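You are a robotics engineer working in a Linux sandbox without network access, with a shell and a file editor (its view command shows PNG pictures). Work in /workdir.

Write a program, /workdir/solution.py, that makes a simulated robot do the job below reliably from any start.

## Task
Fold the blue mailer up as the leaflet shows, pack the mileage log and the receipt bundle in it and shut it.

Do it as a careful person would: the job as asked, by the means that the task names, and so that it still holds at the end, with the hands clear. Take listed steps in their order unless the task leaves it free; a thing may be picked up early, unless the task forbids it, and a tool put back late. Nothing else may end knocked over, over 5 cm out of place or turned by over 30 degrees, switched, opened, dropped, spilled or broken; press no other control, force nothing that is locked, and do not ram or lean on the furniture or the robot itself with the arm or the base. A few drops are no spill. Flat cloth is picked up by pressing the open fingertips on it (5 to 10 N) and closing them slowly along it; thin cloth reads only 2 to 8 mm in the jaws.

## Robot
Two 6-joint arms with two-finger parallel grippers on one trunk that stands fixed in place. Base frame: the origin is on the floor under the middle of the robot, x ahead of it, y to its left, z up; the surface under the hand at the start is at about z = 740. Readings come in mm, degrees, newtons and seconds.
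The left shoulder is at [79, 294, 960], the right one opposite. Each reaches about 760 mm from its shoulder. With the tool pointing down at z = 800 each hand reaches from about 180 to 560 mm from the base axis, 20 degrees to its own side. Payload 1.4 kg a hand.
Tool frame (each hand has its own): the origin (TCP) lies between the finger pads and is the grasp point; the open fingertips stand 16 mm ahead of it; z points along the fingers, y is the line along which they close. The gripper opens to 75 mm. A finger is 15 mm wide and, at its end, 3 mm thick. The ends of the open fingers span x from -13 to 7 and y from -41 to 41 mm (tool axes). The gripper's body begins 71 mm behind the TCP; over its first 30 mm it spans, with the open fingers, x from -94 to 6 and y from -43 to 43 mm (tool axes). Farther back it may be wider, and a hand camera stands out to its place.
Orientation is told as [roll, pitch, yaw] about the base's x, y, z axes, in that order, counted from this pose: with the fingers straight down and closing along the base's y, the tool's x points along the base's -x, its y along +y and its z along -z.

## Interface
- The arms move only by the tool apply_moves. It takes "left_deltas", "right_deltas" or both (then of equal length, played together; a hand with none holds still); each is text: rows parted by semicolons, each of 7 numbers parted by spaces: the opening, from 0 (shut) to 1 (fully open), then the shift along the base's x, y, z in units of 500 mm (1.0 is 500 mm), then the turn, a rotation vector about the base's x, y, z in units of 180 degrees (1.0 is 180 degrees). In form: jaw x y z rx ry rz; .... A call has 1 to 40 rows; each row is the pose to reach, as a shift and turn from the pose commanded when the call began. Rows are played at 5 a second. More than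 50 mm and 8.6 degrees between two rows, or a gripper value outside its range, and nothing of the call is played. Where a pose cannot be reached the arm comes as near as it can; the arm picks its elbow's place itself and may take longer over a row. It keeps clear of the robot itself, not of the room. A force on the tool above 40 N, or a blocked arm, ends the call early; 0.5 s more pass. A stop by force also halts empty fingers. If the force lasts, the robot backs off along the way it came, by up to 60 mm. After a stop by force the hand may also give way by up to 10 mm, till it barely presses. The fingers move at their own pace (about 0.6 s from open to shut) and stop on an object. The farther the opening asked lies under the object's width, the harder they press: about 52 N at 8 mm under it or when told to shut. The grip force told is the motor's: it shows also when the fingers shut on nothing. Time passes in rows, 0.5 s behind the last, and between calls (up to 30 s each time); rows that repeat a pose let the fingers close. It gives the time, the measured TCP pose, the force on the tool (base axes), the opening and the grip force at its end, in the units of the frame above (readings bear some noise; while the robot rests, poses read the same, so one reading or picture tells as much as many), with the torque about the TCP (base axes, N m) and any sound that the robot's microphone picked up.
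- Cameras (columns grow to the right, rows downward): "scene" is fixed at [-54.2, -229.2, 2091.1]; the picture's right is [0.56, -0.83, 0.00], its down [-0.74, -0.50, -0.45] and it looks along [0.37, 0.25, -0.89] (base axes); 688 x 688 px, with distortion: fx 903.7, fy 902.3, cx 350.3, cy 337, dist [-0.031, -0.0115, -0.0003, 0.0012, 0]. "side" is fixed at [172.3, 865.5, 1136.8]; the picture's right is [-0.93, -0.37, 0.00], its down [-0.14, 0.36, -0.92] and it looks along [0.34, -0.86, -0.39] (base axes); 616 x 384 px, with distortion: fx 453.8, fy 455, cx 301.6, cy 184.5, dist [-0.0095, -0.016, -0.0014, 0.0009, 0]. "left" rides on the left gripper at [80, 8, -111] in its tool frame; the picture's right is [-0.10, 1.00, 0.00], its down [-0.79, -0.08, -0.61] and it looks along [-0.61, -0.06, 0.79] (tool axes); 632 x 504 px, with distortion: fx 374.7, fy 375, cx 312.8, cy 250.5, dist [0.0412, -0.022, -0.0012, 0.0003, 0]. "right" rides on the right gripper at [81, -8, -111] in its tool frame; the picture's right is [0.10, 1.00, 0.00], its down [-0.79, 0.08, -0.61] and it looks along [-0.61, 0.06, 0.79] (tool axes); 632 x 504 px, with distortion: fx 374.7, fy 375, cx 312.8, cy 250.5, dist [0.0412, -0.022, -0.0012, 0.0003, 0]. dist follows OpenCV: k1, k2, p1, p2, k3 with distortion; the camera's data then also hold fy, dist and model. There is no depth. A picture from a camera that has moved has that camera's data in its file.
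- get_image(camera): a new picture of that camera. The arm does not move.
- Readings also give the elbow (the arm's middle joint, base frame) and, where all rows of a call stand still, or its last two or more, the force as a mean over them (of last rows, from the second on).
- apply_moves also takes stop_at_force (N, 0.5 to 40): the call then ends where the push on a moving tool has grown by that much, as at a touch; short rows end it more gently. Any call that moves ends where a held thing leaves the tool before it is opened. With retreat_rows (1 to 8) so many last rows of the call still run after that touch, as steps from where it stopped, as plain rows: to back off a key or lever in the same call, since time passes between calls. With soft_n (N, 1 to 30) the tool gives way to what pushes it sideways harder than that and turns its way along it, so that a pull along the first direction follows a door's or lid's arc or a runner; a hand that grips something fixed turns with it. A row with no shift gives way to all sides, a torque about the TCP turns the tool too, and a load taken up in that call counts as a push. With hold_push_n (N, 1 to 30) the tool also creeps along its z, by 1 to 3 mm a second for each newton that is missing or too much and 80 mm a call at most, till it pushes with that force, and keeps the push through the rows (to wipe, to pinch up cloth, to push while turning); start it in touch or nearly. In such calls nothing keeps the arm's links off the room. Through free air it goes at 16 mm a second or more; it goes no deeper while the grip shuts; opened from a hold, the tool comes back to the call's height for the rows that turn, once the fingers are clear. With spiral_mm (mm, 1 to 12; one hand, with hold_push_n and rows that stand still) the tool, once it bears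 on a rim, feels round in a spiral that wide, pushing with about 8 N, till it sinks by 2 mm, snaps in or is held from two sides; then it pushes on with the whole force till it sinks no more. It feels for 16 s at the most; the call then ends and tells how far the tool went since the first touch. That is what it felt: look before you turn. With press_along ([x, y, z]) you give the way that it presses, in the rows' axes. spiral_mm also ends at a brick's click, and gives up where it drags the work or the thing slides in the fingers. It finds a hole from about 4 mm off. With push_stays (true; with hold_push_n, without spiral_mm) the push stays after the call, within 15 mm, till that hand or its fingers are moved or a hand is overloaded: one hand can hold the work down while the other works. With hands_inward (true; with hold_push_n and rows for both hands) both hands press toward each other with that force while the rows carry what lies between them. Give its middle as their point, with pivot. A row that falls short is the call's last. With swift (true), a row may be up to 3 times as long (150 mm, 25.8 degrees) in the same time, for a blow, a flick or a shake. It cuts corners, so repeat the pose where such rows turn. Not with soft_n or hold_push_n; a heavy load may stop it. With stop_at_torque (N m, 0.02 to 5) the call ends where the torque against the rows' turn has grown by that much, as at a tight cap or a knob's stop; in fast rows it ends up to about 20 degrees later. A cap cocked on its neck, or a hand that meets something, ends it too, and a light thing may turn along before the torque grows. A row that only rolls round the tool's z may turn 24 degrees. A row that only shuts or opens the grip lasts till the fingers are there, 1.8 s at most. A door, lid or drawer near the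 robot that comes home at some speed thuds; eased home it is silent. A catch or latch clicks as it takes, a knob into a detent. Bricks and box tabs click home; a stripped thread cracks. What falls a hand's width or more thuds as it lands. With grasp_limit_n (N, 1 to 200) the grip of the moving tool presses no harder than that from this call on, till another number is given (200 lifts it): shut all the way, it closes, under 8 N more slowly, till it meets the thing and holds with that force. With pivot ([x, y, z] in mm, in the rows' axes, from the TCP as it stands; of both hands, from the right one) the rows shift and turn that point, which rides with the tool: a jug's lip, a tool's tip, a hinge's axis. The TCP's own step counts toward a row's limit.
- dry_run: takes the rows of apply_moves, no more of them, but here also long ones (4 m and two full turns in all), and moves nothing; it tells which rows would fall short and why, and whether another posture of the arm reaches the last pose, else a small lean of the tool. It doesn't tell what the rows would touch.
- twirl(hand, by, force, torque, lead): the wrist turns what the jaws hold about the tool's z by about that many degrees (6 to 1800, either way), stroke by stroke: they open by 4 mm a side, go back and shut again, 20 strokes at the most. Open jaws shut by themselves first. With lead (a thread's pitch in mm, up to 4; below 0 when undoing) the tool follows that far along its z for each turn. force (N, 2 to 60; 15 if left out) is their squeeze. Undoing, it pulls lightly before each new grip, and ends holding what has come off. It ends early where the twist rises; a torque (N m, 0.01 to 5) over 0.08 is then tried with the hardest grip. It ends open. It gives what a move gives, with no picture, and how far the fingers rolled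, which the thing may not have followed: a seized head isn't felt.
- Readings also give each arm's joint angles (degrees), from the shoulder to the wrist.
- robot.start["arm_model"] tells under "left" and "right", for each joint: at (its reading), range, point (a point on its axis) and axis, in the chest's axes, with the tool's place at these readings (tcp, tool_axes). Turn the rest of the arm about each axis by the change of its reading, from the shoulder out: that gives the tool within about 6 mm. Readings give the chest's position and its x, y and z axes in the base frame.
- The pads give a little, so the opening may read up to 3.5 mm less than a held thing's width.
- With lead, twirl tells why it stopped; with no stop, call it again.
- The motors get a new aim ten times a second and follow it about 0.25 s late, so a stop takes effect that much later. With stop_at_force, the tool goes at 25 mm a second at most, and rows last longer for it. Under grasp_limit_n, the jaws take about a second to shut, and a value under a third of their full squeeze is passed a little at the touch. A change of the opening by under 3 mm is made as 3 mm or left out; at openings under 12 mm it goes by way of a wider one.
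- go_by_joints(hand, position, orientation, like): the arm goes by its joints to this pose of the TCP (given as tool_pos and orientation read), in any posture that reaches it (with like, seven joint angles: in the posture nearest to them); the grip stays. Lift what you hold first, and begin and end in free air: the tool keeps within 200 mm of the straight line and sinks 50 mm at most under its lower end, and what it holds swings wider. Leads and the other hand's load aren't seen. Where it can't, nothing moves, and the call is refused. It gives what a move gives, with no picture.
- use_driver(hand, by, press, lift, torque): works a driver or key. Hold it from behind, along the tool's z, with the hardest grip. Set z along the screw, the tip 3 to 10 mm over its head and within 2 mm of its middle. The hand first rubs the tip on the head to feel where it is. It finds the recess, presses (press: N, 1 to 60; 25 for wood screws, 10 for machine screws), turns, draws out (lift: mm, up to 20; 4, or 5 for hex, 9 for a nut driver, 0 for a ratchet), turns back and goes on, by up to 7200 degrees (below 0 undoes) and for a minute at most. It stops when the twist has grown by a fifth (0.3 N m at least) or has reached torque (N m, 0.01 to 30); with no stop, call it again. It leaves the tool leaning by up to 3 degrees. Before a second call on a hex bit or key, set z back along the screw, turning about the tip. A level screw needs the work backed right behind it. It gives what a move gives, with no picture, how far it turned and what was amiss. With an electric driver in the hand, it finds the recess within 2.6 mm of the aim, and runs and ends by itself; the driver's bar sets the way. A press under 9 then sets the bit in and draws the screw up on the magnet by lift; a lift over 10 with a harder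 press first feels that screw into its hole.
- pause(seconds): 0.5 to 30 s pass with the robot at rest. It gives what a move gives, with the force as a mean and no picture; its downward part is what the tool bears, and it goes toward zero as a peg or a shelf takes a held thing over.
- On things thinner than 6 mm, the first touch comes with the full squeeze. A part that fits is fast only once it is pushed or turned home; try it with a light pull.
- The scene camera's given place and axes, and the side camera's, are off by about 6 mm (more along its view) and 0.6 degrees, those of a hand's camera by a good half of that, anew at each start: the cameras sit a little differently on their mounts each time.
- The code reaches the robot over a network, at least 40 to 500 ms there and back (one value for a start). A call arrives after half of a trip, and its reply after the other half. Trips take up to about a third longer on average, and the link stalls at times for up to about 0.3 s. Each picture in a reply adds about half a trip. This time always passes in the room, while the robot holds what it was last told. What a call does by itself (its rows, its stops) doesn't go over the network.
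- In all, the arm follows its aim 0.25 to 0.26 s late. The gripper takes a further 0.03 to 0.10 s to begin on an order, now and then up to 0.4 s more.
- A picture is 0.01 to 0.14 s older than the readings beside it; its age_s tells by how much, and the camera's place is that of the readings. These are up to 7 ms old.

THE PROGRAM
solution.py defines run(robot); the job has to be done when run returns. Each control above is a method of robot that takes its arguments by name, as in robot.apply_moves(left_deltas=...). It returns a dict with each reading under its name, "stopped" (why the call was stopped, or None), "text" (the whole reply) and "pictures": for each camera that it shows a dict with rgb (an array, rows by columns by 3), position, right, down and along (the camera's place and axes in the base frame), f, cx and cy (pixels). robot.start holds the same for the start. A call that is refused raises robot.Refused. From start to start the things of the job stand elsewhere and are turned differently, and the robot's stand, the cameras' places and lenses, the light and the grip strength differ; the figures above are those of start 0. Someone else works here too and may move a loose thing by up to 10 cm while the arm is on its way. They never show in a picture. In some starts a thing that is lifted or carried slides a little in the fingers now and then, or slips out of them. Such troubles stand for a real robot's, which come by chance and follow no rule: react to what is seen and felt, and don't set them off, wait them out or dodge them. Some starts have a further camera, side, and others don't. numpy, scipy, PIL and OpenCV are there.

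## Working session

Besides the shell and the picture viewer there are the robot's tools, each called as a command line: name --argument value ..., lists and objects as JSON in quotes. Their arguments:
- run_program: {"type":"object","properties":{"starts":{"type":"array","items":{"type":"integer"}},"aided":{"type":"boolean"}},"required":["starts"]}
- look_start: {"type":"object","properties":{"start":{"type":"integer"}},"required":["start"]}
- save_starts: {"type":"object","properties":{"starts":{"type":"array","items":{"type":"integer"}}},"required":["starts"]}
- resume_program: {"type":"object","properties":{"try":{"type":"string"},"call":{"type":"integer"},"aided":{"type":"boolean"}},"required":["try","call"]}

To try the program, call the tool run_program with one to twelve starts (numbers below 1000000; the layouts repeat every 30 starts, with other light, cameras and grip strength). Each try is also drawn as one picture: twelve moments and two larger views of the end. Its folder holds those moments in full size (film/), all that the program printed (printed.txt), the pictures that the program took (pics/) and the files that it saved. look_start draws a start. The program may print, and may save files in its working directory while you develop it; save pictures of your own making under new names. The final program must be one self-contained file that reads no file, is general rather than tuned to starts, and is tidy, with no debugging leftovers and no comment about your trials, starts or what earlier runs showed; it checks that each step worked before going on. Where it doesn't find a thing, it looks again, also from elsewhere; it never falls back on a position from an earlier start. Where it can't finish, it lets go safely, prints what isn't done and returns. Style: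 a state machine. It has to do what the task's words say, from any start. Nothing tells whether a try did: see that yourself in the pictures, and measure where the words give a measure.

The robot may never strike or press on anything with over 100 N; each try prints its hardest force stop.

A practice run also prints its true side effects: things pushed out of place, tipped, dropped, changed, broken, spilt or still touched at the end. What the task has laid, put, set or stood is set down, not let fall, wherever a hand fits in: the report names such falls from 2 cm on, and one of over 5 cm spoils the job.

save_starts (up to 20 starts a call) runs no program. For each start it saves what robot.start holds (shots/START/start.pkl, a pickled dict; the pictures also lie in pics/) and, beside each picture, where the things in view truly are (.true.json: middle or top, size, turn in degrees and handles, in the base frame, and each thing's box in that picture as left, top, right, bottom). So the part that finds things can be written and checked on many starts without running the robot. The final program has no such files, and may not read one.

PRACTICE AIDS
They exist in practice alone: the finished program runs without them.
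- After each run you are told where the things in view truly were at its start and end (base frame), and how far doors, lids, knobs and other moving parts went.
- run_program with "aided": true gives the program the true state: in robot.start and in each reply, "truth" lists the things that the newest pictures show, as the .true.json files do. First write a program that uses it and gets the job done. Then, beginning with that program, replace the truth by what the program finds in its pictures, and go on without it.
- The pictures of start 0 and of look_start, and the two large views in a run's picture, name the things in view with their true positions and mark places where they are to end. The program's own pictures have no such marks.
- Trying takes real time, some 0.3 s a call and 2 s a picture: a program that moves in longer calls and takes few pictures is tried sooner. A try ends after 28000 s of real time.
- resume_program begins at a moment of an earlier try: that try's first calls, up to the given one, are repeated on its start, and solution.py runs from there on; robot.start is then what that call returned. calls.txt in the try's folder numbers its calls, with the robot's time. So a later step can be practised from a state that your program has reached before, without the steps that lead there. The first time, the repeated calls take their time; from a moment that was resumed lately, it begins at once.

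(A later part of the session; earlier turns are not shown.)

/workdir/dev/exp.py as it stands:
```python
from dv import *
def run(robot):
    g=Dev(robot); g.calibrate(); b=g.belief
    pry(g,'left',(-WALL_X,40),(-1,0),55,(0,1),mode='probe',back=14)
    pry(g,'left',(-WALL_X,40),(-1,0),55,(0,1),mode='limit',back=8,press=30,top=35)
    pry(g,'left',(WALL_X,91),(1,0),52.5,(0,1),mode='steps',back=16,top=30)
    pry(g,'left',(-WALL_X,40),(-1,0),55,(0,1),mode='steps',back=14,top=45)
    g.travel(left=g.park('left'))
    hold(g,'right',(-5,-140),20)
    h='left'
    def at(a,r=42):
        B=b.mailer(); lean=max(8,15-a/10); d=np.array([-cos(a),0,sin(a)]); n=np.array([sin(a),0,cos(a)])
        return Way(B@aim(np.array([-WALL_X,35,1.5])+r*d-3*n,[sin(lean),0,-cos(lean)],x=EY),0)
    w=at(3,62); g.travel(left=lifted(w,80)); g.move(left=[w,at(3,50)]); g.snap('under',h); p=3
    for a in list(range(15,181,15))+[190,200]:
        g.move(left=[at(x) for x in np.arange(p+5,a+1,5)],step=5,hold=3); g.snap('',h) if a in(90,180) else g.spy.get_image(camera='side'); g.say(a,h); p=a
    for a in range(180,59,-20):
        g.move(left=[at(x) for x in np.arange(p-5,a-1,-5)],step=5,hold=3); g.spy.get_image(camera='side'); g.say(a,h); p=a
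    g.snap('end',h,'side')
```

```bash
cd /workdir; cat $(ls -d runs/* | tail -1)/log.txt
```

```text
left 145 145 [362.3  91.3  -7.5] [ 0.3 -0.7  1.6  1.5 -0.1  0.1] [-1.1 -0.9 -9.5] lag [ 0.9 -1.8  2. ]
right 140 140 [369.3  93.2  -6.9] [ 1.1 -1.9  2.7 -2.   0.9 -1.1] [ 1.8 -3.1  9.5] lag [-0.2  2.   3.9]
 squeezed 12 box [377.0, 93.0] -8 tilt 0  tip [-74.2  39.1  -1.1] F [-0.4 -0.1 24. ] w 67.5 g 7.6
 wait box [377.0, 93.0] -8 tilt 0  tip [-74.2  39.1  -1.1] F [-0.4  0.2 24.1] w 67.5 g 7.4
 wait box [377.0, 93.0] -8 tilt 0  tip [-74.2  39.1  -1.1] F [-0.6  0.1 24.4] w 67.5 g 7.5
 squeezed 16 box [377.0, 93.0] -8 tilt 0  tip [-74.1  39.3  -1.2] F [ 0.9 -0.8 23.9] w 67.2 g 15.0
 4 box [377.0, 93.0] -8 tilt 0  tip [-75.4  38.5  -0.9] F [-1.2  0.2 23.3] w 65.9 g 14.7
 wait box [377.0, 93.0] -8 tilt 0  tip [-75.2  39.1  -0.9] F [ 0.2 -0.4 23.9] w 65.6 g 13.9
 7 box [377.0, 93.0] -8 tilt 0  tip [-75.9  38.6  -1.1] F [ 0.8 -0.9 25. ] w 64.0 g 18.1
 wait box [377.0, 93.0] -8 tilt 0  tip [-76.   38.6  -1.1] F [ 0.8 -0.7 24.6] w 64.0 g 17.2
 10 box [378.0, 93.0] -8 tilt 0 low=1 tip [-78.3  38.2  -0.5] F [ 1.5 -0.4 23.8] w 58.1 g 0.2
 wait box [378.0, 93.0] -8 tilt 0 low=1 tip [-78.3  38.3  -0.6] F [ 0.4 -0.5 24.7] w 58.1 g 0.9
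 squeezed 13 box [379.0, 93.0] -8 tilt 0 fw=1 low=1 tip [-81.7  40.5  -4.7] F [ 0.1 -0.2 27.2] w 58.1 g 14.3
 top box [379.0, 93.0] -8 tilt 0 fw=34 low=1 tip [-67.9  39.6  13.5] F [-1.6 -1.3 27.2] w 55.1 g 8.0
[up] t=90 box [379.0, 93.0] -8 tilt 0 fw=33 low=1
[end] t=93 box [379.0, 93.0] -8 tilt 0 fw=9
 squeezed 10 box [379.0, 93.0] -8 tilt 0 fw=9 tip [70.1 86.4 -1.6] F [-1.5 -0.5 23. ] w 65.9 g 6.3
 top box [380.0, 93.0] -8 tilt 0 fw=9 tip [55.7 86.7  7.3] F [ 2.2 -1.8 20.8] w 52.7 g 0.0
[up] t=106 box [380.0, 93.0] -8 tilt 0 fw=9
[end] t=109 box [379.0, 93.0] -8 tilt 0 fw=9
 squeezed 10 box [378.0, 93.0] -8 tilt 0 fw=9 tip [-75.6  41.6  -1. ] F [-0.2 -0.4 23.4] w 63.7 g 19.7
 top box [380.0, 92.0] -8 tilt 0 fw=54 tip [-63.1  40.1  19.7] F [-2.1 -0.7 21.6] w 50.2 g 5.5
[up] t=123 box [380.0, 92.0] -8 tilt 0 fw=54
[end] t=126 box [380.0, 92.0] -8 tilt 0 fw=19
[under] t=150 box [380.0, 92.0] -8 tilt 0 fw=19
 15 box [380.0, 92.0] -8 tilt 0 fw=22 tip [-97.   36.    4.7] F [-2.  -0.9 -1. ] w 0.0 g 37.8
 30 box [380.0, 92.0] -8 tilt 1 fw=31 tip [-93.5  35.7  15.8] F [-2.  -0.7 -1.7] w 0.0 g 37.1
 45 box [380.0, 92.0] -8 tilt 3 fw=36 rlw=1 rwt=2 tip [-91.6  35.1  24.9] F [-2.5 -1.  -1.9] w 0.0 g 36.8
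 60 box [381.0, 92.0] -8 tilt 3 fw=44 bw=-1 rlw=2 rwt=3 tip [-86.9  35.1  32.9] F [-4.9  0.  -0.5] w 0.0 g 37.4
 75 box [383.0, 92.0] -9 tilt 3 fw=48 bw=-1 rlw=2 rwt=3 riw=1 tip [-81.4  36.5  36.6] F [-4.6  0.3 -0.7] w 0.0 g 37.2
[] t=162 box [389.0, 91.0] -11 tilt 3 fw=50 rlw=1 rwt=3 riw=1
 90 box [389.0, 91.0] -11 tilt 3 fw=50 rlw=1 rwt=3 riw=1 tip [-72.8  40.   37.4] F [-4.2  0.  -0.5] w 0.0 g 37.4
 105 box [395.0, 90.0] -13 tilt 3 fw=50 rlw=1 rwt=2 riw=1 tip [-66.1  42.9  36.8] F [-4.8  1.1  0.1] w 0.0 g 37.8
 120 box [399.0, 89.0] -15 tilt 1 fw=52 bw=2 rlw=1 row=1 riw=1 tip [-60.5  45.1  33.8] F [-5.9  2.3  0.5] w 0.0 g 36.8
 135 box [406.0, 86.0] -18 tilt 0 fw=51 bw=3 rbe=1 rlw=1 riw=1 tip [-52.8  48.4  30. ] F [-5.6  1.3  2. ] w 0.0 g 37.2
 150 box [415.0, 82.0] -21 tilt 0 fw=39 bw=4 rbe=1 rlw=1 riw=1 tip [-48.2  52.   22.3] F [-5.6  2.2  1.6] w 0.0 g 37.0
 165 box [423.0, 78.0] -25 tilt 0 fw=27 bw=5 rbe=1 rlw=1 riw=1 tip [-43.   55.3  13. ] F [-5.5  2.4  2.4] w 0.0 g 36.8
[] t=174 box [426.0, 76.0] -26 tilt 0 fw=16 bw=5 rbe=1 rlw=1 riw=1
 180 box [426.0, 76.0] -26 tilt 0 fw=16 bw=5 rbe=1 rlw=1 riw=1 tip [-44.3  56.8   3.2] F [-5.6  2.4  3.6] w 0.0 g 37.2
 190 box [426.0, 76.0] -26 tilt 0 fw=14 bw=5 rbe=1 rlw=1 riw=1 tip [-44.5  56.7   1.4] F [-6.5  2.3  8.1] w 0.0 g 36.6
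 200 box [426.0, 76.0] -26 tilt 0 fw=14 bw=5 rbe=1 rlw=1 riw=1 tip [-44.5  56.7   0.6] F [-6.6  1.9 13.3] w 0.0 g 37.2
 180 box [426.0, 76.0] -26 tilt 0 fw=14 bw=5 rbe=1 rlw=1 riw=1 tip [-44.2  56.6   2. ] F [-4.6  1.9  2.1] w 0.0 g 37.3
 160 box [426.0, 76.0] -26 tilt 0 fw=27 bw=5 rbe=1 rlw=1 riw=1 tip [-40.   54.3  13.2] F [-2.5  1.4  0.1] w 0.0 g 37.0
 140 box [426.0, 76.0] -26 tilt 3 fw=36 bw=3 rbe=1 rlw=1 row=2 rwt=1 riw=1 tip [-36.   49.9  26.8] F [ 0.6  0.7 -0.4] w 0.0 g 37.3
 120 box [426.0, 76.0] -26 tilt 4 fw=27 bw=3 rbe=1 rlw=1 row=2 rwt=2 riw=1 tip [-32.3  38.8  39. ] F [ 1.8 -0.8 -0.3] w 0.0 g 37.4
 100 box [426.0, 76.0] -26 tilt 4 fw=27 bw=3 rbe=1 rlw=1 row=2 rwt=2 riw=1 tip [-41.9  36.7  43.1] F [ 1.6 -0.9 -0.7] w 0.0 g 36.8
 80 box [426.0, 76.0] -26 tilt 4 fw=27 bw=3 rbe=1 rlw=1 row=2 rwt=2 riw=1 tip [-57.9  35.5  41.4] F [ 1.4 -0.6 -0.3] w 0.0 g 37.3
 60 box [426.0, 76.0] -26 tilt 4 fw=27 bw=3 l=3 rbe=1 rlw=1 row=2 rwt=2 riw=1 tip [-72.   35.9  35.2] F [ 1.8 -0.6 -0.5] w 0.0 g 37.1
[end] t=193 box [426.0, 76.0] -26 tilt 4 fw=27 bw=3 l=3 rbe=1 rlw=1 row=2 rwt=2 riw=1
```

```bash
cd /workdir; ls; ls dev src runs | head -100; wc -l src/* dev/*.py; cat solution.py
```

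```text
dev
pics
runs
shots
solution.py
src
start0
dev:
__pycache__
avg.py
cal22.pkl
calfit.py
calfit2.py
core.py
dv.py
exp.py
fitk.py
lib.py
mk.py
rect.py
sheet.py
t1.py
t2.py
t3.py
tips.py
vis0.py

runs:
003_start0
004_start0
005_start22
006_start22
007_start22
008_start22
009_start22
010_start22
011_start22
012_start22
013_start22
014_start22
015_start22
016_start22
017_start27
018_start27
019_start27

src:
a_geom.py
b_mailer.py
c_vision.py
d_rig.py
  125 src/a_geom.py
  118 src/b_mailer.py
  269 src/c_vision.py
  104 src/d_rig.py
   17 dev/avg.py
   36 dev/calfit.py
   40 dev/calfit2.py
  616 dev/core.py
  104 dev/dv.py
   19 dev/exp.py
   11 dev/fitk.py
  131 dev/lib.py
    3 dev/mk.py
   18 dev/rect.py
   25 dev/sheet.py
   21 dev/t1.py
    9 dev/t2.py
   17 dev/t3.py
   16 dev/tips.py
   66 dev/vis0.py
 1765 total
import sys; sys.path.insert(0,'/workdir/dev')
import exp
def run(robot):
    import io, contextlib, traceback
    with open('log.txt','w') as f, contextlib.redirect_stdout(f):
        try: exp.run(robot)
        except Exception: print(traceback.format_exc()[-700:])
```

```bash
cd /workdir; cat src/a_geom.py src/b_mailer.py
```

```text
import math
from collections import namedtuple

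import cv2
import numpy as np
from numpy.linalg import inv, norm

TABLE = 740.0
HANDS = ('left', 'right')
OTHER = {'left': 'right', 'right': 'left'}
SIDE = {'left': 1, 'right': -1}
EX, EY, EZ = np.eye(3)


class Trouble(Exception):
    """A step did not work out."""


# ---------------------------------------------------------------- geometry (mm, degrees)

def sin(a):
    return math.sin(math.radians(a))


def cos(a):
    return math.cos(math.radians(a))


def unit(v):
    v = np.asarray(v, float)
    return v / norm(v, axis=-1, keepdims=True)


def rot(vector):
    return cv2.Rodrigues(np.radians(np.asarray(vector, float)))[0]


def rotvec(R):
    return np.degrees(cv2.Rodrigues(np.ascontiguousarray(R[:3, :3]))[0].ravel())


def frame(R=None, p=None):
    M = np.eye(4)
    if R is not None:
        M[:3, :3] = R
    if p is not None:
        M[:3, 3] = p
    return M


def about(point, vector):
    R = rot(vector)
    return frame(R, point - R @ point)


def put(M, points):
    return np.asarray(points, float) @ M[:3, :3].T + M[:3, 3]


def between(A, B, s):
    return frame(rot(s * rotvec(B[:3, :3] @ A[:3, :3].T)) @ A[:3, :3], A[:3, 3] + s * (B[:3, 3] - A[:3, 3]))


def apart(A, B):
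    return norm(A[:3, 3] - B[:3, 3]), norm(rotvec(A[:3, :3] @ B[:3, :3].T))


def squared_up(R):
    u, _, vt = np.linalg.svd(R)
    return u @ vt


DOWN = np.diag([-1.0, 1.0, -1.0])


def from_rpy(rpy):
    return rot(EZ * rpy[2]) @ rot(EY * rpy[1]) @ rot(EX * rpy[0]) @ DOWN


# ---------------------------------------------------------------- arm

JOINTS = [0, 1, 3, 4, 5, 6]
SERVO_STIFFNESS = np.array([80, 80, 80, 10, 10, 10.0])  # N m per radian
TIP = np.array([1.0, 0.0, 16.0])


class Arm:
    """Kinematics of one arm as its motors read it."""

    def __init__(self, model, chest):
        self.at = np.array(model['at'], float)[JOINTS]
        self.limits = np.array(model['range'], float)[JOINTS]
        self.points = np.array(model['point'], float)[JOINTS] + chest
        self.axes = unit(np.array(model['axis'], float)[JOINTS])
        self.tool = frame(squared_up(np.array(model['tool_axes'], float).T), np.array(model['tcp']) + chest)

    def chain(self, q):
        """Tool pose, and a point on and the direction of each joint's axis."""
        M, points, axes = np.eye(4), [], []
        for point, axis, turn in zip(self.points, self.axes, q - self.at):
            points.append(put(M, point))
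            axes.append(M[:3, :3] @ axis)
            M = M @ about(point, axis * turn)
        return M @ self.tool, np.array(points), np.array(axes)

    def forward(self, q):
        return self.chain(q)[0]

    def solve(self, pose, q):
        """Joint angles near q for a pose, and what is left of the error."""
        for _ in range(40):
            M, points, axes = self.chain(q)
            error = np.r_[pose[:3, 3] - M[:3, 3], 200 * np.radians(rotvec(pose[:3, :3] @ M[:3, :3].T))]
            if np.abs(error).max() < 0.03:
                break
            J = np.vstack([np.cross(axes, M[:3, 3] - points).T, 200 * axes.T])
            step = np.degrees(np.linalg.solve(J.T @ J + 25 * np.eye(6), J.T @ error))
            q = np.clip(q + step * min(1, 25 / np.abs(step).max()), *self.limits.T)
        return q, norm(error)

    def give(self, q, force, at):
        """How far the soft joints give way while the tool's point `at` pushes with a force."""
        M, points, axes = self.chain(q)
        return np.degrees(np.cross(axes, put(M, at) - points) @ force / 1000 / SERVO_STIFFNESS)


# ---------------------------------------------------------------- mailer
# Its frame: origin under the middle of the base, x toward the lid, y to the left, z up.

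CARD = 3.0
WALL_X, WALL_H = 46.5, 55.0
EAR_Y, OUTER_Y, TOP_Y, INNER_Y, STRIP_END = 79.9, 83.3, 138.3, 145.2, 198.0
LID_X, TUCK_X, WING_Y = 101.5, 191.0, 72.0

# hinge: a point of the crease; out: the way the panel runs from it; cuts: its cut edges, counterclockwise.
Panel = namedtuple('Panel', 'parent hinge out outline cuts')


def both_sides(half):
    return [(x, -y) for x, y in half[::-1] if y] + half


def build_panels():
    panels = {}

    def add(name, parent, hinge, out, cuts, sx=1, sy=1):
        cuts = [np.array(cut, float)[::sx * sy] * [sx, sy] for cut in cuts[::sx * sy]]
        panels[name] = Panel(parent, np.array([hinge[0] * sx, hinge[1] * sy, CARD / 2]),
                             np.array([out[0] * sx, out[1] * sy, 0.0]), np.vstack(cuts), cuts)

    def corners(*points):
        return [[p] for p in points]

    add('base', None, (0, 0), (1, 0),
        corners((WALL_X, -OUTER_Y), (WALL_X, OUTER_Y), (-WALL_X, OUTER_Y), (-WALL_X, -OUTER_Y)))
    rim = both_sides([(90.7, 0), (91.5, 4.2), (93.8, 7.8), (97.3, 10.1), (101.5, 11), (101.5, EAR_Y)])
    add('front wall', 'base', (WALL_X, 0), (1, 0), [[(WALL_X, -EAR_Y)], rim, [(WALL_X, EAR_Y)]], sx=-1)
    add('back wall', 'base', (WALL_X, 0), (1, 0),
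        corners((WALL_X, -EAR_Y), (LID_X, -EAR_Y), (LID_X, EAR_Y), (WALL_X, EAR_Y)))
    add('lid', 'back wall', (LID_X, 0), (1, 0),
        corners((LID_X, -WING_Y), (TUCK_X, -WING_Y), (TUCK_X, WING_Y), (LID_X, WING_Y)))
    add('tuck flap', 'lid', (TUCK_X, 0), (1, 0),
        [both_sides([(241, 43), (238.7, 53), (233.5, 60.5), (226, 65.4), (217, 67), (TUCK_X, 67)])])
    ear = [(99.3, EAR_Y), (98.6, 97), (84, 122), (54, 122), (50, 118), (50, EAR_Y)]
    wing = [(185.3, WING_Y), (170, 117.5), (143, 117.5), (135, 112.5), (128, 107.5), (121, 101.8), (115.5, 96.3),
            (111, 90.5), (107.8, 85.5), (105.6, 79), (104.8, WING_Y)]
    for hand, s in SIDE.items():
        add(hand + ' front ear', 'front wall', (0, EAR_Y), (0, 1), [ear], sx=-1, sy=s)
        add(hand + ' back ear', 'back wall', (0, EAR_Y), (0, 1), [ear], sy=s)
        add(hand + ' lid wing', 'lid', (0, WING_Y), (0, 1), [wing], sy=s)
        add(hand + ' outer wall', 'base', (0, OUTER_Y), (0, 1),
            [[(48, OUTER_Y), (48, TOP_Y)], [(-48, TOP_Y), (-48, OUTER_Y)]], sy=s)
        add(hand + ' wall top', hand + ' outer wall', (0, TOP_Y), (0, 1),
            [[(44, TOP_Y), (44, INNER_Y)], [(-44, INNER_Y), (-44, TOP_Y)]], sy=s)
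        add(hand + ' inner wall', hand + ' wall top', (0, INNER_Y), (0, 1),
            [[(44, INNER_Y), (41, STRIP_END), (11, STRIP_END)], [(-11, STRIP_END), (-41, STRIP_END), (-44, INNER_Y)]],
            sy=s)
    return panels


PANELS = build_panels()
NAMES = list(PANELS)
CREASES = NAMES[1:]


def lineage(name):
    return [] if name == 'base' else lineage(PANELS[name].parent) + [name]


def unfolded(angles):
    """Each panel's pose in the mailer's frame, given the fold angles by name."""
    poses = {'base': np.eye(4)}
    for name in CREASES:
        panel = PANELS[name]
        poses[name] = poses[panel.parent] @ about(panel.hinge, np.cross(panel.out, EZ) * angles.get(name, 0))
    return poses


def edge_samples(spacing=4.0):
    """Points along all cut edges of the flat blank: panel number, place, outward direction."""
    which, places, outward = [], [], []
    slots = [np.array([(-11, s * 76.3 - 2.5), (-11, s * 76.3 + 2.5), (11, s * 76.3 + 2.5), (11, s * 76.3 - 2.5),
                       (-11, s * 76.3 - 2.5)]) for s in (1, -1)]
    for k, name in enumerate(NAMES):
        for cut in slots if name == 'base' else PANELS[name].cuts:
            for a, b in zip(cut, cut[1:]):
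                n = max(1, int(norm(b - a) / spacing))
                for i in range(n):
                    which.append(k)
                    places.append([*(a + (b - a) * (i + 0.5) / n), CARD / 2])
                    outward.append(np.cross([*unit(b - a), 0], EZ))
    return np.array(which), np.array(places), np.array(outward)


def panel_map():
    """The flat blank at two pixels a millimetre, each pixel holding its panel's number (255 outside)."""
    image = np.full((1000, 1000), 255, np.uint8)
    for k, name in enumerate(NAMES):
        cv2.fillPoly(image, [np.round((PANELS[name].outline + 250) * 2).astype(np.int32)], k)
    return image


EDGE_PANEL, EDGE_PLACE, EDGE_OUT = edge_samples()
PANEL_MAP = panel_map()
CARRIED = np.array([[crease in lineage(name) for crease in CREASES] for name in NAMES])


def panel_at(points):
    index = np.clip(np.round((points[..., :2] + 250) * 2), 0, 999).astype(int)
    return PANEL_MAP[index[..., 1], index[..., 0]]


def first_hit(poses, eye, targets):
    """For rays from the eye: the share of the way to each target at which they meet a panel, and which."""
    share, which = np.full(len(targets), np.inf), np.full(len(targets), -1)
    for k, name in enumerate(NAMES):
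        back = inv(poses[name])
        start, way = put(back, eye), (targets - eye) @ back[:3, :3].T
        s = (CARD / 2 - start[2]) / np.where(np.abs(way[:, 2]) < 1e-6, 1e-6, way[:, 2])
        hit = (s > 0) & (s < share) & (panel_at(start + way * s[:, None]) == k)
        share[hit], which[hit] = s[hit], k
    return share, which
```

```bash
cd /workdir; cat src/c_vision.py
```

```text
# ---------------------------------------------------------------- pictures

class Picture:
    def __init__(self, name, data):
        self.name, self.rgb = name, np.asarray(data['rgb'])
        self.pose = frame(squared_up(np.array([data['right'], data['down'], data['along']], float).T), data['position'])
        self.focal = np.array([data['f'], data.get('fy', data['f'])], float)
        self.centre = np.array([data['cx'], data['cy']], float)
        self.dist = np.array(data.get('dist', [0] * 5), float)
        r, g, b = np.moveaxis(self.rgb.astype(np.float32), 2, 0)
        light = 2 * b + g + r
        self.blue = cv2.GaussianBlur((2 * b - g - r - 0.04 * light) / (cv2.GaussianBlur(light, (0, 0), 3) + 40),
                                     (0, 0), 0.7)
        self.hidden = np.zeros(self.blue.shape, np.uint8)
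        self.joints = self.mount = self.width = None

    def project(self, points):
        """Pixels of points given in the camera's own axes."""
        z = np.maximum(points[..., 2], 1e-3)
        x, y = points[..., 0] / z, points[..., 1] / z
        k1, k2, p1, p2, k3 = self.dist
        r2 = np.minimum(x * x + y * y, 2.0)
        g = 1 + r2 * (k1 + r2 * (k2 + r2 * k3))
        return self.centre + self.focal * np.stack([x * g + 2 * p1 * x * y + p2 * (r2 + 2 * x * x),
                                                    y * g + 2 * p2 * x * y + p1 * (r2 + 2 * y * y)], -1)

    def shows(self, pixels, margin=4):
        h, w = self.blue.shape
        inside = np.all((pixels > margin) & (pixels < [w - 1 - margin, h - 1 - margin]), -1)
        index = np.clip(pixels, 0, [w - 1, h - 1]).astype(int)
        return inside & (self.hidden[index[..., 1], index[..., 0]] == 0)

    def hide(self, hulls, grow=15):
        """Marks what lies behind convex bodies, given in the camera's axes."""
        mask = np.zeros_like(self.hidden)
        for hull in hulls:
            if hull[:, 2].min() > 5:
                cv2.fillConvexPoly(mask, cv2.convexHull(np.clip(self.project(hull), -3e3, 3e3).astype(np.int32)), 1)
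        self.hidden |= cv2.dilate(mask, np.ones((grow, grow), np.uint8))


def sample(image, pixels):
    pixels = pixels.astype(np.float32)
    return cv2.remap(image, pixels[..., 0], pixels[..., 1], cv2.INTER_LINEAR, borderMode=cv2.BORDER_REPLICATE)


def edge_response(image, pixels, normals, radius):
    """How much the image falls off across each edge at offsets from -radius to radius, and its value beyond."""
    offsets = np.arange(-radius - 2, radius + 3.0)
    line = pixels[:, None] + normals[:, None] * offsets[:, None]
    along = (normals[:, ::-1] * [-2, 2])[:, None]
    profile = (sample(image, line - along) + sample(image, line) + sample(image, line + along)) / 3
    beyond = (profile[:, 3:-1] + profile[:, 4:]) / 2
    return (profile[:, :-4] + profile[:, 1:-3]) / 2 - beyond, np.minimum(profile[:, 3:-1], profile[:, 4:])


def find_edges(image, pixels, normals, radii):
    """Offset of the best step from blue to not blue along each normal, and whether there is one."""
    radius = int(radii.max()) + 1
    step, beyond = edge_response(image, pixels, normals, radius)
    far = np.arange(-radius, radius + 1) / radii[:, None]
    score = np.where((np.abs(far) <= 1) & (beyond < 0.16), np.minimum(step, 0.3) * (1 - 0.5 * far ** 2), 0)
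    score[:, 1:-1] *= (step[:, 1:-1] >= step[:, :-2]) & (step[:, 1:-1] >= step[:, 2:])
    best, rows = score[:, 1:-1].argmax(1) + 1, np.arange(len(pixels))
    a, b, c = step[rows, best - 1], step[rows, best], step[rows, best + 1]
    return best - radius + np.clip(0.5 * (a - c) / np.minimum(a - 2 * b + c, -1e-6), -1, 1), score[rows, best] > 0.05


def hand_hulls(width):
    """The fingers, their carriage, the motor and the camera as convex bodies in the tool's frame."""
    finger = [(6, 0, 16), (6, 2, 16), (-5, 0, 16), (-5, 2, 16), (6, 0, -58), (6, 24, -58), (-70, 0, -45), (-70, 18, -45),
              (-94, 0, -60), (-94, 24, -60)]

    def block(xs, ys, zs):
        return np.array([(x, y, z) for x in xs for y in ys for z in zs], float)

    half = max(43, width / 2 + 24)
    return [(np.array(finger, float) + [0, width / 2, 0]) * [1, s, 1] for s in (1, -1)] + [
        block((6, -94), (-half, half), (-58, -82)), block((-12, -76), (-32, 32), (-82, -200)),
        block((-12, 96), (-18, 18), (-98, -130))]


def find_fingertips(picture, camera):
    """Pairs of a fingertip (tool's frame) and its pixel, found by the finger's outline."""
    light = cv2.GaussianBlur(np.log(picture.rgb[..., 1:].astype(np.float32).sum(2) + 40), (0, 0), 0.8)
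    found, back = [], inv(camera)
    shifts = np.stack(np.meshgrid(np.arange(-18, 18.1, 0.5), np.arange(-18, 18.1, 0.5)), -1).reshape(-1, 2)
    for s in (1, -1):
        corners = np.array([(5.5, 6.8, -7), (5.5, 1.7, 16), (5.5, 0, 16), (-4.5, 0, 16), (-19, 0, 1)])
        corners = (corners + [0, picture.width / 2, 0]) * [1, s, 1]
        outline = picture.project(put(back, corners))
        score = 0
        for a, b, n in zip(outline, outline[1:], (8, 3, 4, 4)):
            normal = unit((b - a)[::-1] * [-s, s])
            at = shifts[:, None] + a + (b - a) * ((np.arange(n) + 0.5) / n)[:, None]
            score = score + np.clip(sample(light, at + 1.2 * normal) - sample(light, at - 1.2 * normal), -0.1, 0.6).sum(1)
        if score.max() > 3.5:
            found.append((corners[2], outline[2] + shifts[score.argmax()]))
    return found


def find_blank(picture, camera, xs, ys, yaws):
    """Best place (x, y, yaw) of the flat blank's outline on the blue in a picture, and how well it fits."""
    step, pad = 4.0, 64
    grid = np.stack(np.meshgrid(np.arange(xs[0] - pad * step, xs[1] + pad * step + 1, step),
                                np.arange(ys[0] - pad * step, ys[1] + pad * step + 1, step), indexing='ij'), -1)
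    seen = put(inv(camera), np.dstack([grid, np.full(grid.shape[:2], TABLE + CARD)]))
    pixels = picture.project(seen)
    r, g, b = np.moveaxis(sample(cv2.GaussianBlur(picture.rgb, (0, 0), 1), pixels).astype(np.float32), 2, 0)
    known = picture.shows(pixels) & (seen[..., 2] > 20)
    blue = known & (sample(picture.blue, pixels) > 0.14) & (b > 50)
    green = known & ~blue & (g > r + 0.08 * g) & (g > 0.93 * b) & (g > 30)
    local = np.stack(np.meshgrid(*[np.arange(-pad, pad + 1) * step] * 2, indexing='ij'), -1)
    best = (-np.inf, None)
    for yaw in yaws:
        inside = (panel_at(local @ rot(EZ * yaw)[:2, :2]) != 255).astype(np.uint8)
        rim = cv2.dilate(inside, np.ones((9, 9), np.uint8)) - inside
        score = cv2.matchTemplate(blue.astype(np.float32) - green, inside.astype(np.float32) - rim, cv2.TM_CCORR)
        i, j = np.unravel_index(score.argmax(), score.shape)
        if score[i, j] / inside.sum() > best[0]:
            best = (score[i, j] / inside.sum(), np.array([xs[0] + i * step, ys[0] + j * step, yaw]))
    return best[1], best[0]


# ---------------------------------------------------------------- what the robot believes

Edges = namedtuple('Edges', 'panel world pixels normals gradient')


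class Belief:
    """A Kalman filter over the arms' and cameras' errors, the mailer's place and its fold angles."""

    OFFSETS = {'left': slice(0, 6), 'right': slice(15, 21)}
    FOOT = {'left': slice(6, 9), 'right': slice(21, 24)}
    MOUNT = {'left': slice(9, 15), 'right': slice(24, 30), 'scene': slice(30, 36)}
    PLACE, FOLDS = slice(36, 39), slice(39, 39 + len(CREASES))

    def __init__(self, arms):
        self.arms = arms
        per_arm = [2.2] * 6 + [3] * 3 + [3, 3, 8] + [0.3] * 3
        spread = np.array(per_arm * 2 + [6, 6, 18, 0.5, 0.5, 0.5] + [300, 300, 40] + [0.1] * len(CREASES))
        self.x, self.cov = np.zeros(len(spread)), np.diag(spread ** 2.0)
        self.last_joints = {}

    def mailer(self):
        x, y, yaw = self.x[self.PLACE]
        return frame(rot(EZ * yaw), [x, y, TABLE])

    def angles(self):
        return dict(zip(CREASES, self.x[self.FOLDS]))

    def angle(self, name):
        return self.x[self.FOLDS][CREASES.index(name)]

    def spread(self, name):
        return math.sqrt(np.diag(self.cov)[self.FOLDS][CREASES.index(name)])

    def expect(self, name, angle, spread):
        i = self.FOLDS.start + CREASES.index(name)
        self.x[i], self.cov[i], self.cov[:, i] = angle, 0, 0
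        self.cov[i, i] = spread ** 2

    def loosen(self, part, spread):
        self.cov[part, part] += np.diag(np.square(spread))

    def tool(self, hand, joints):
        return frame(p=self.x[self.FOOT[hand]]) @ self.arms[hand].forward(joints + self.x[self.OFFSETS[hand]])

    def joints_for(self, hand, pose, near):
        offsets = self.x[self.OFFSETS[hand]]
        q, error = self.arms[hand].solve(frame(p=-self.x[self.FOOT[hand]]) @ pose, near + offsets)
        return q - offsets, error

    def mount_error(self, name):
        error = self.x[self.MOUNT[name]]
        return frame(rot(error[3:]), error[:3])

    def camera(self, picture):
        if picture.name in HANDS:
            return self.tool(picture.name, picture.joints) @ picture.mount @ self.mount_error(picture.name)
        return picture.pose @ self.mount_error(picture.name)

    def update(self, J, residual, noise):
        gain = self.cov @ J.T @ inv(J @ self.cov @ J.T + np.eye(len(J)) * noise ** 2)
        self.x = self.x + gain @ residual
        self.cov = self.cov - gain @ J @ self.cov

    def see_fingertips(self, picture):
        part = self.MOUNT[picture.name]
        for tip, pixel in find_fingertips(picture, picture.mount @ self.mount_error(picture.name)):
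            def shown(error):
                return picture.project(put(inv(picture.mount @ frame(rot(error[3:]), error[:3])), tip))
            J, error = np.zeros((2, len(self.x))), self.x[part]
            J[:, part] = np.array([(shown(error + 0.01 * e) - shown(error)) / 0.01 for e in np.eye(6)]).T
            miss = pixel - shown(error)
            if miss @ inv(J @ self.cov @ J.T + np.eye(2)) @ miss < 16:
                self.update(J, miss, 1.0)

    def edges(self, picture, camera, mailer, angles):
        """The cut edges that should show as the end of a blue face."""
        poses = {name: mailer @ pose for name, pose in unfolded(angles).items()}
        stack, eye = np.array([poses[name] for name in NAMES])[EDGE_PANEL], camera[:3, 3]
        middle = np.einsum('nij,nj->ni', stack[:, :3, :3], EDGE_PLACE) + stack[:, :3, 3]
        out = np.einsum('nij,nj->ni', stack[:, :3, :3], EDGE_OUT)
        sight = unit(eye - middle)
        facing = np.sum(stack[:, :3, 2] * sight, 1)
        face = stack[:, :3, 2] * np.sign(facing)[:, None]
        world, back = middle + face * CARD / 2, inv(camera)
        local = put(back, world)
        pixels = picture.project(local)
        motion = np.stack([picture.project(local + 0.1 * back[:3, k]) - pixels for k in range(3)], -1) / 0.1
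        along = np.einsum('nij,nj->ni', motion, np.cross(face, out))
        normals = unit(along[:, ::-1] * [-1, 1] + 1e-9)
        gradient = np.einsum('ni,nij->nj', normals, motion)
        sign = np.sign(np.sum(gradient * out, 1))[:, None]
        normals, gradient = normals * sign, gradient * sign
        cut_shows = -CARD * np.sum(gradient * face, 1) > 2
        clear = first_hit(poses, eye, middle - 1.5 * out)[1] == EDGE_PANEL
        share, _ = first_hit(poses, eye, world + 4 * unit(gradient))
        ok = clear & (np.isinf(share) | cut_shows & (share > 1.02)) & (np.abs(facing) > 0.15)
        ok &= (local[:, 2] > 30) & picture.shows(pixels)
        return Edges(EDGE_PANEL[ok], world[ok], pixels[ok], normals[ok], gradient[ok]), poses

    def edge_jacobian(self, picture, camera, edges, poses):
        """How far each edge moves along its normal, in pixels, with each part of the state."""
        J = np.zeros((len(edges.panel), len(self.x)))

        def turning(points, axes):
            return np.radians(np.einsum('nk,njk->nj', edges.gradient, np.cross(axes, edges.world[:, None] - points)))

        J[:, self.MOUNT[picture.name]] = -np.c_[edges.gradient @ camera[:3, :3], turning(camera[:3, 3], camera[:3, :3].T)]
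        if picture.name in HANDS:
            _, points, axes = self.arms[picture.name].chain(picture.joints + self.x[self.OFFSETS[picture.name]])
            J[:, self.OFFSETS[picture.name]] = -turning(points, axes)
            J[:, self.FOOT[picture.name]] = -edges.gradient
        J[:, self.PLACE] = np.c_[edges.gradient[:, :2], turning(poses['base'][:3, 3], EZ[None])]
        hinges = np.array([put(poses[name], PANELS[name].hinge) for name in CREASES])
        axes = np.array([poses[name][:3, :3] @ np.cross(PANELS[name].out, EZ) for name in CREASES])
        J[:, self.FOLDS] = turning(hinges, axes) * CARRIED[edges.panel]
        return J

    def see_mailer(self, picture, reach=30, prior=None):
        """Fits the mailer's edges to a picture. Returns per panel how many edge points were due and were met."""
        if picture.name in HANDS:
            moved = np.abs(picture.joints - self.last_joints.get(picture.name, picture.joints))
            self.loosen(self.OFFSETS[picture.name], 0.04 + 0.15 * np.tanh(moved / 15))
            self.last_joints[picture.name] = picture.joints
        prior, weight, cov = (self.x if prior is None else prior), inv(self.cov), self.cov
        for limit in reach * np.array([1, 0.8, 0.6, 0.45, 0.3, 0.2, 0.15, 0.1, 0.1]):
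            camera = self.camera(picture)
            edges, poses = self.edges(picture, camera, self.mailer(), self.angles())
            if len(edges.panel) < 10:
                self.x = prior
                return np.zeros(len(NAMES)), np.zeros(len(NAMES))
            J = self.edge_jacobian(picture, camera, edges, poses)
            radii = np.clip(2.5 * np.sqrt(np.sum(J @ self.cov * J, 1)), 4, max(limit, 4))
            offsets, found = find_edges(picture.blue, edges.pixels, edges.normals, radii)
            found &= picture.shows(edges.pixels + offsets[:, None] * edges.normals)
            step, scale = np.zeros(len(prior)), np.maximum(1, radii / 5)
            for _ in range(4):
                w = found / (1 + ((offsets - J @ step) / scale) ** 2) / (1.5 * scale) ** 2
                cov = inv(weight + J.T @ (J * w[:, None]))
                step = cov @ (J.T @ (w * offsets) + weight @ (prior - self.x))
            self.x = self.x + step
        self.cov = (cov + cov.T) / 2
        met = found & (np.abs(offsets - J @ step) < 2)
        return np.bincount(edges.panel, minlength=len(NAMES)), np.bincount(edges.panel[met], minlength=len(NAMES))
```

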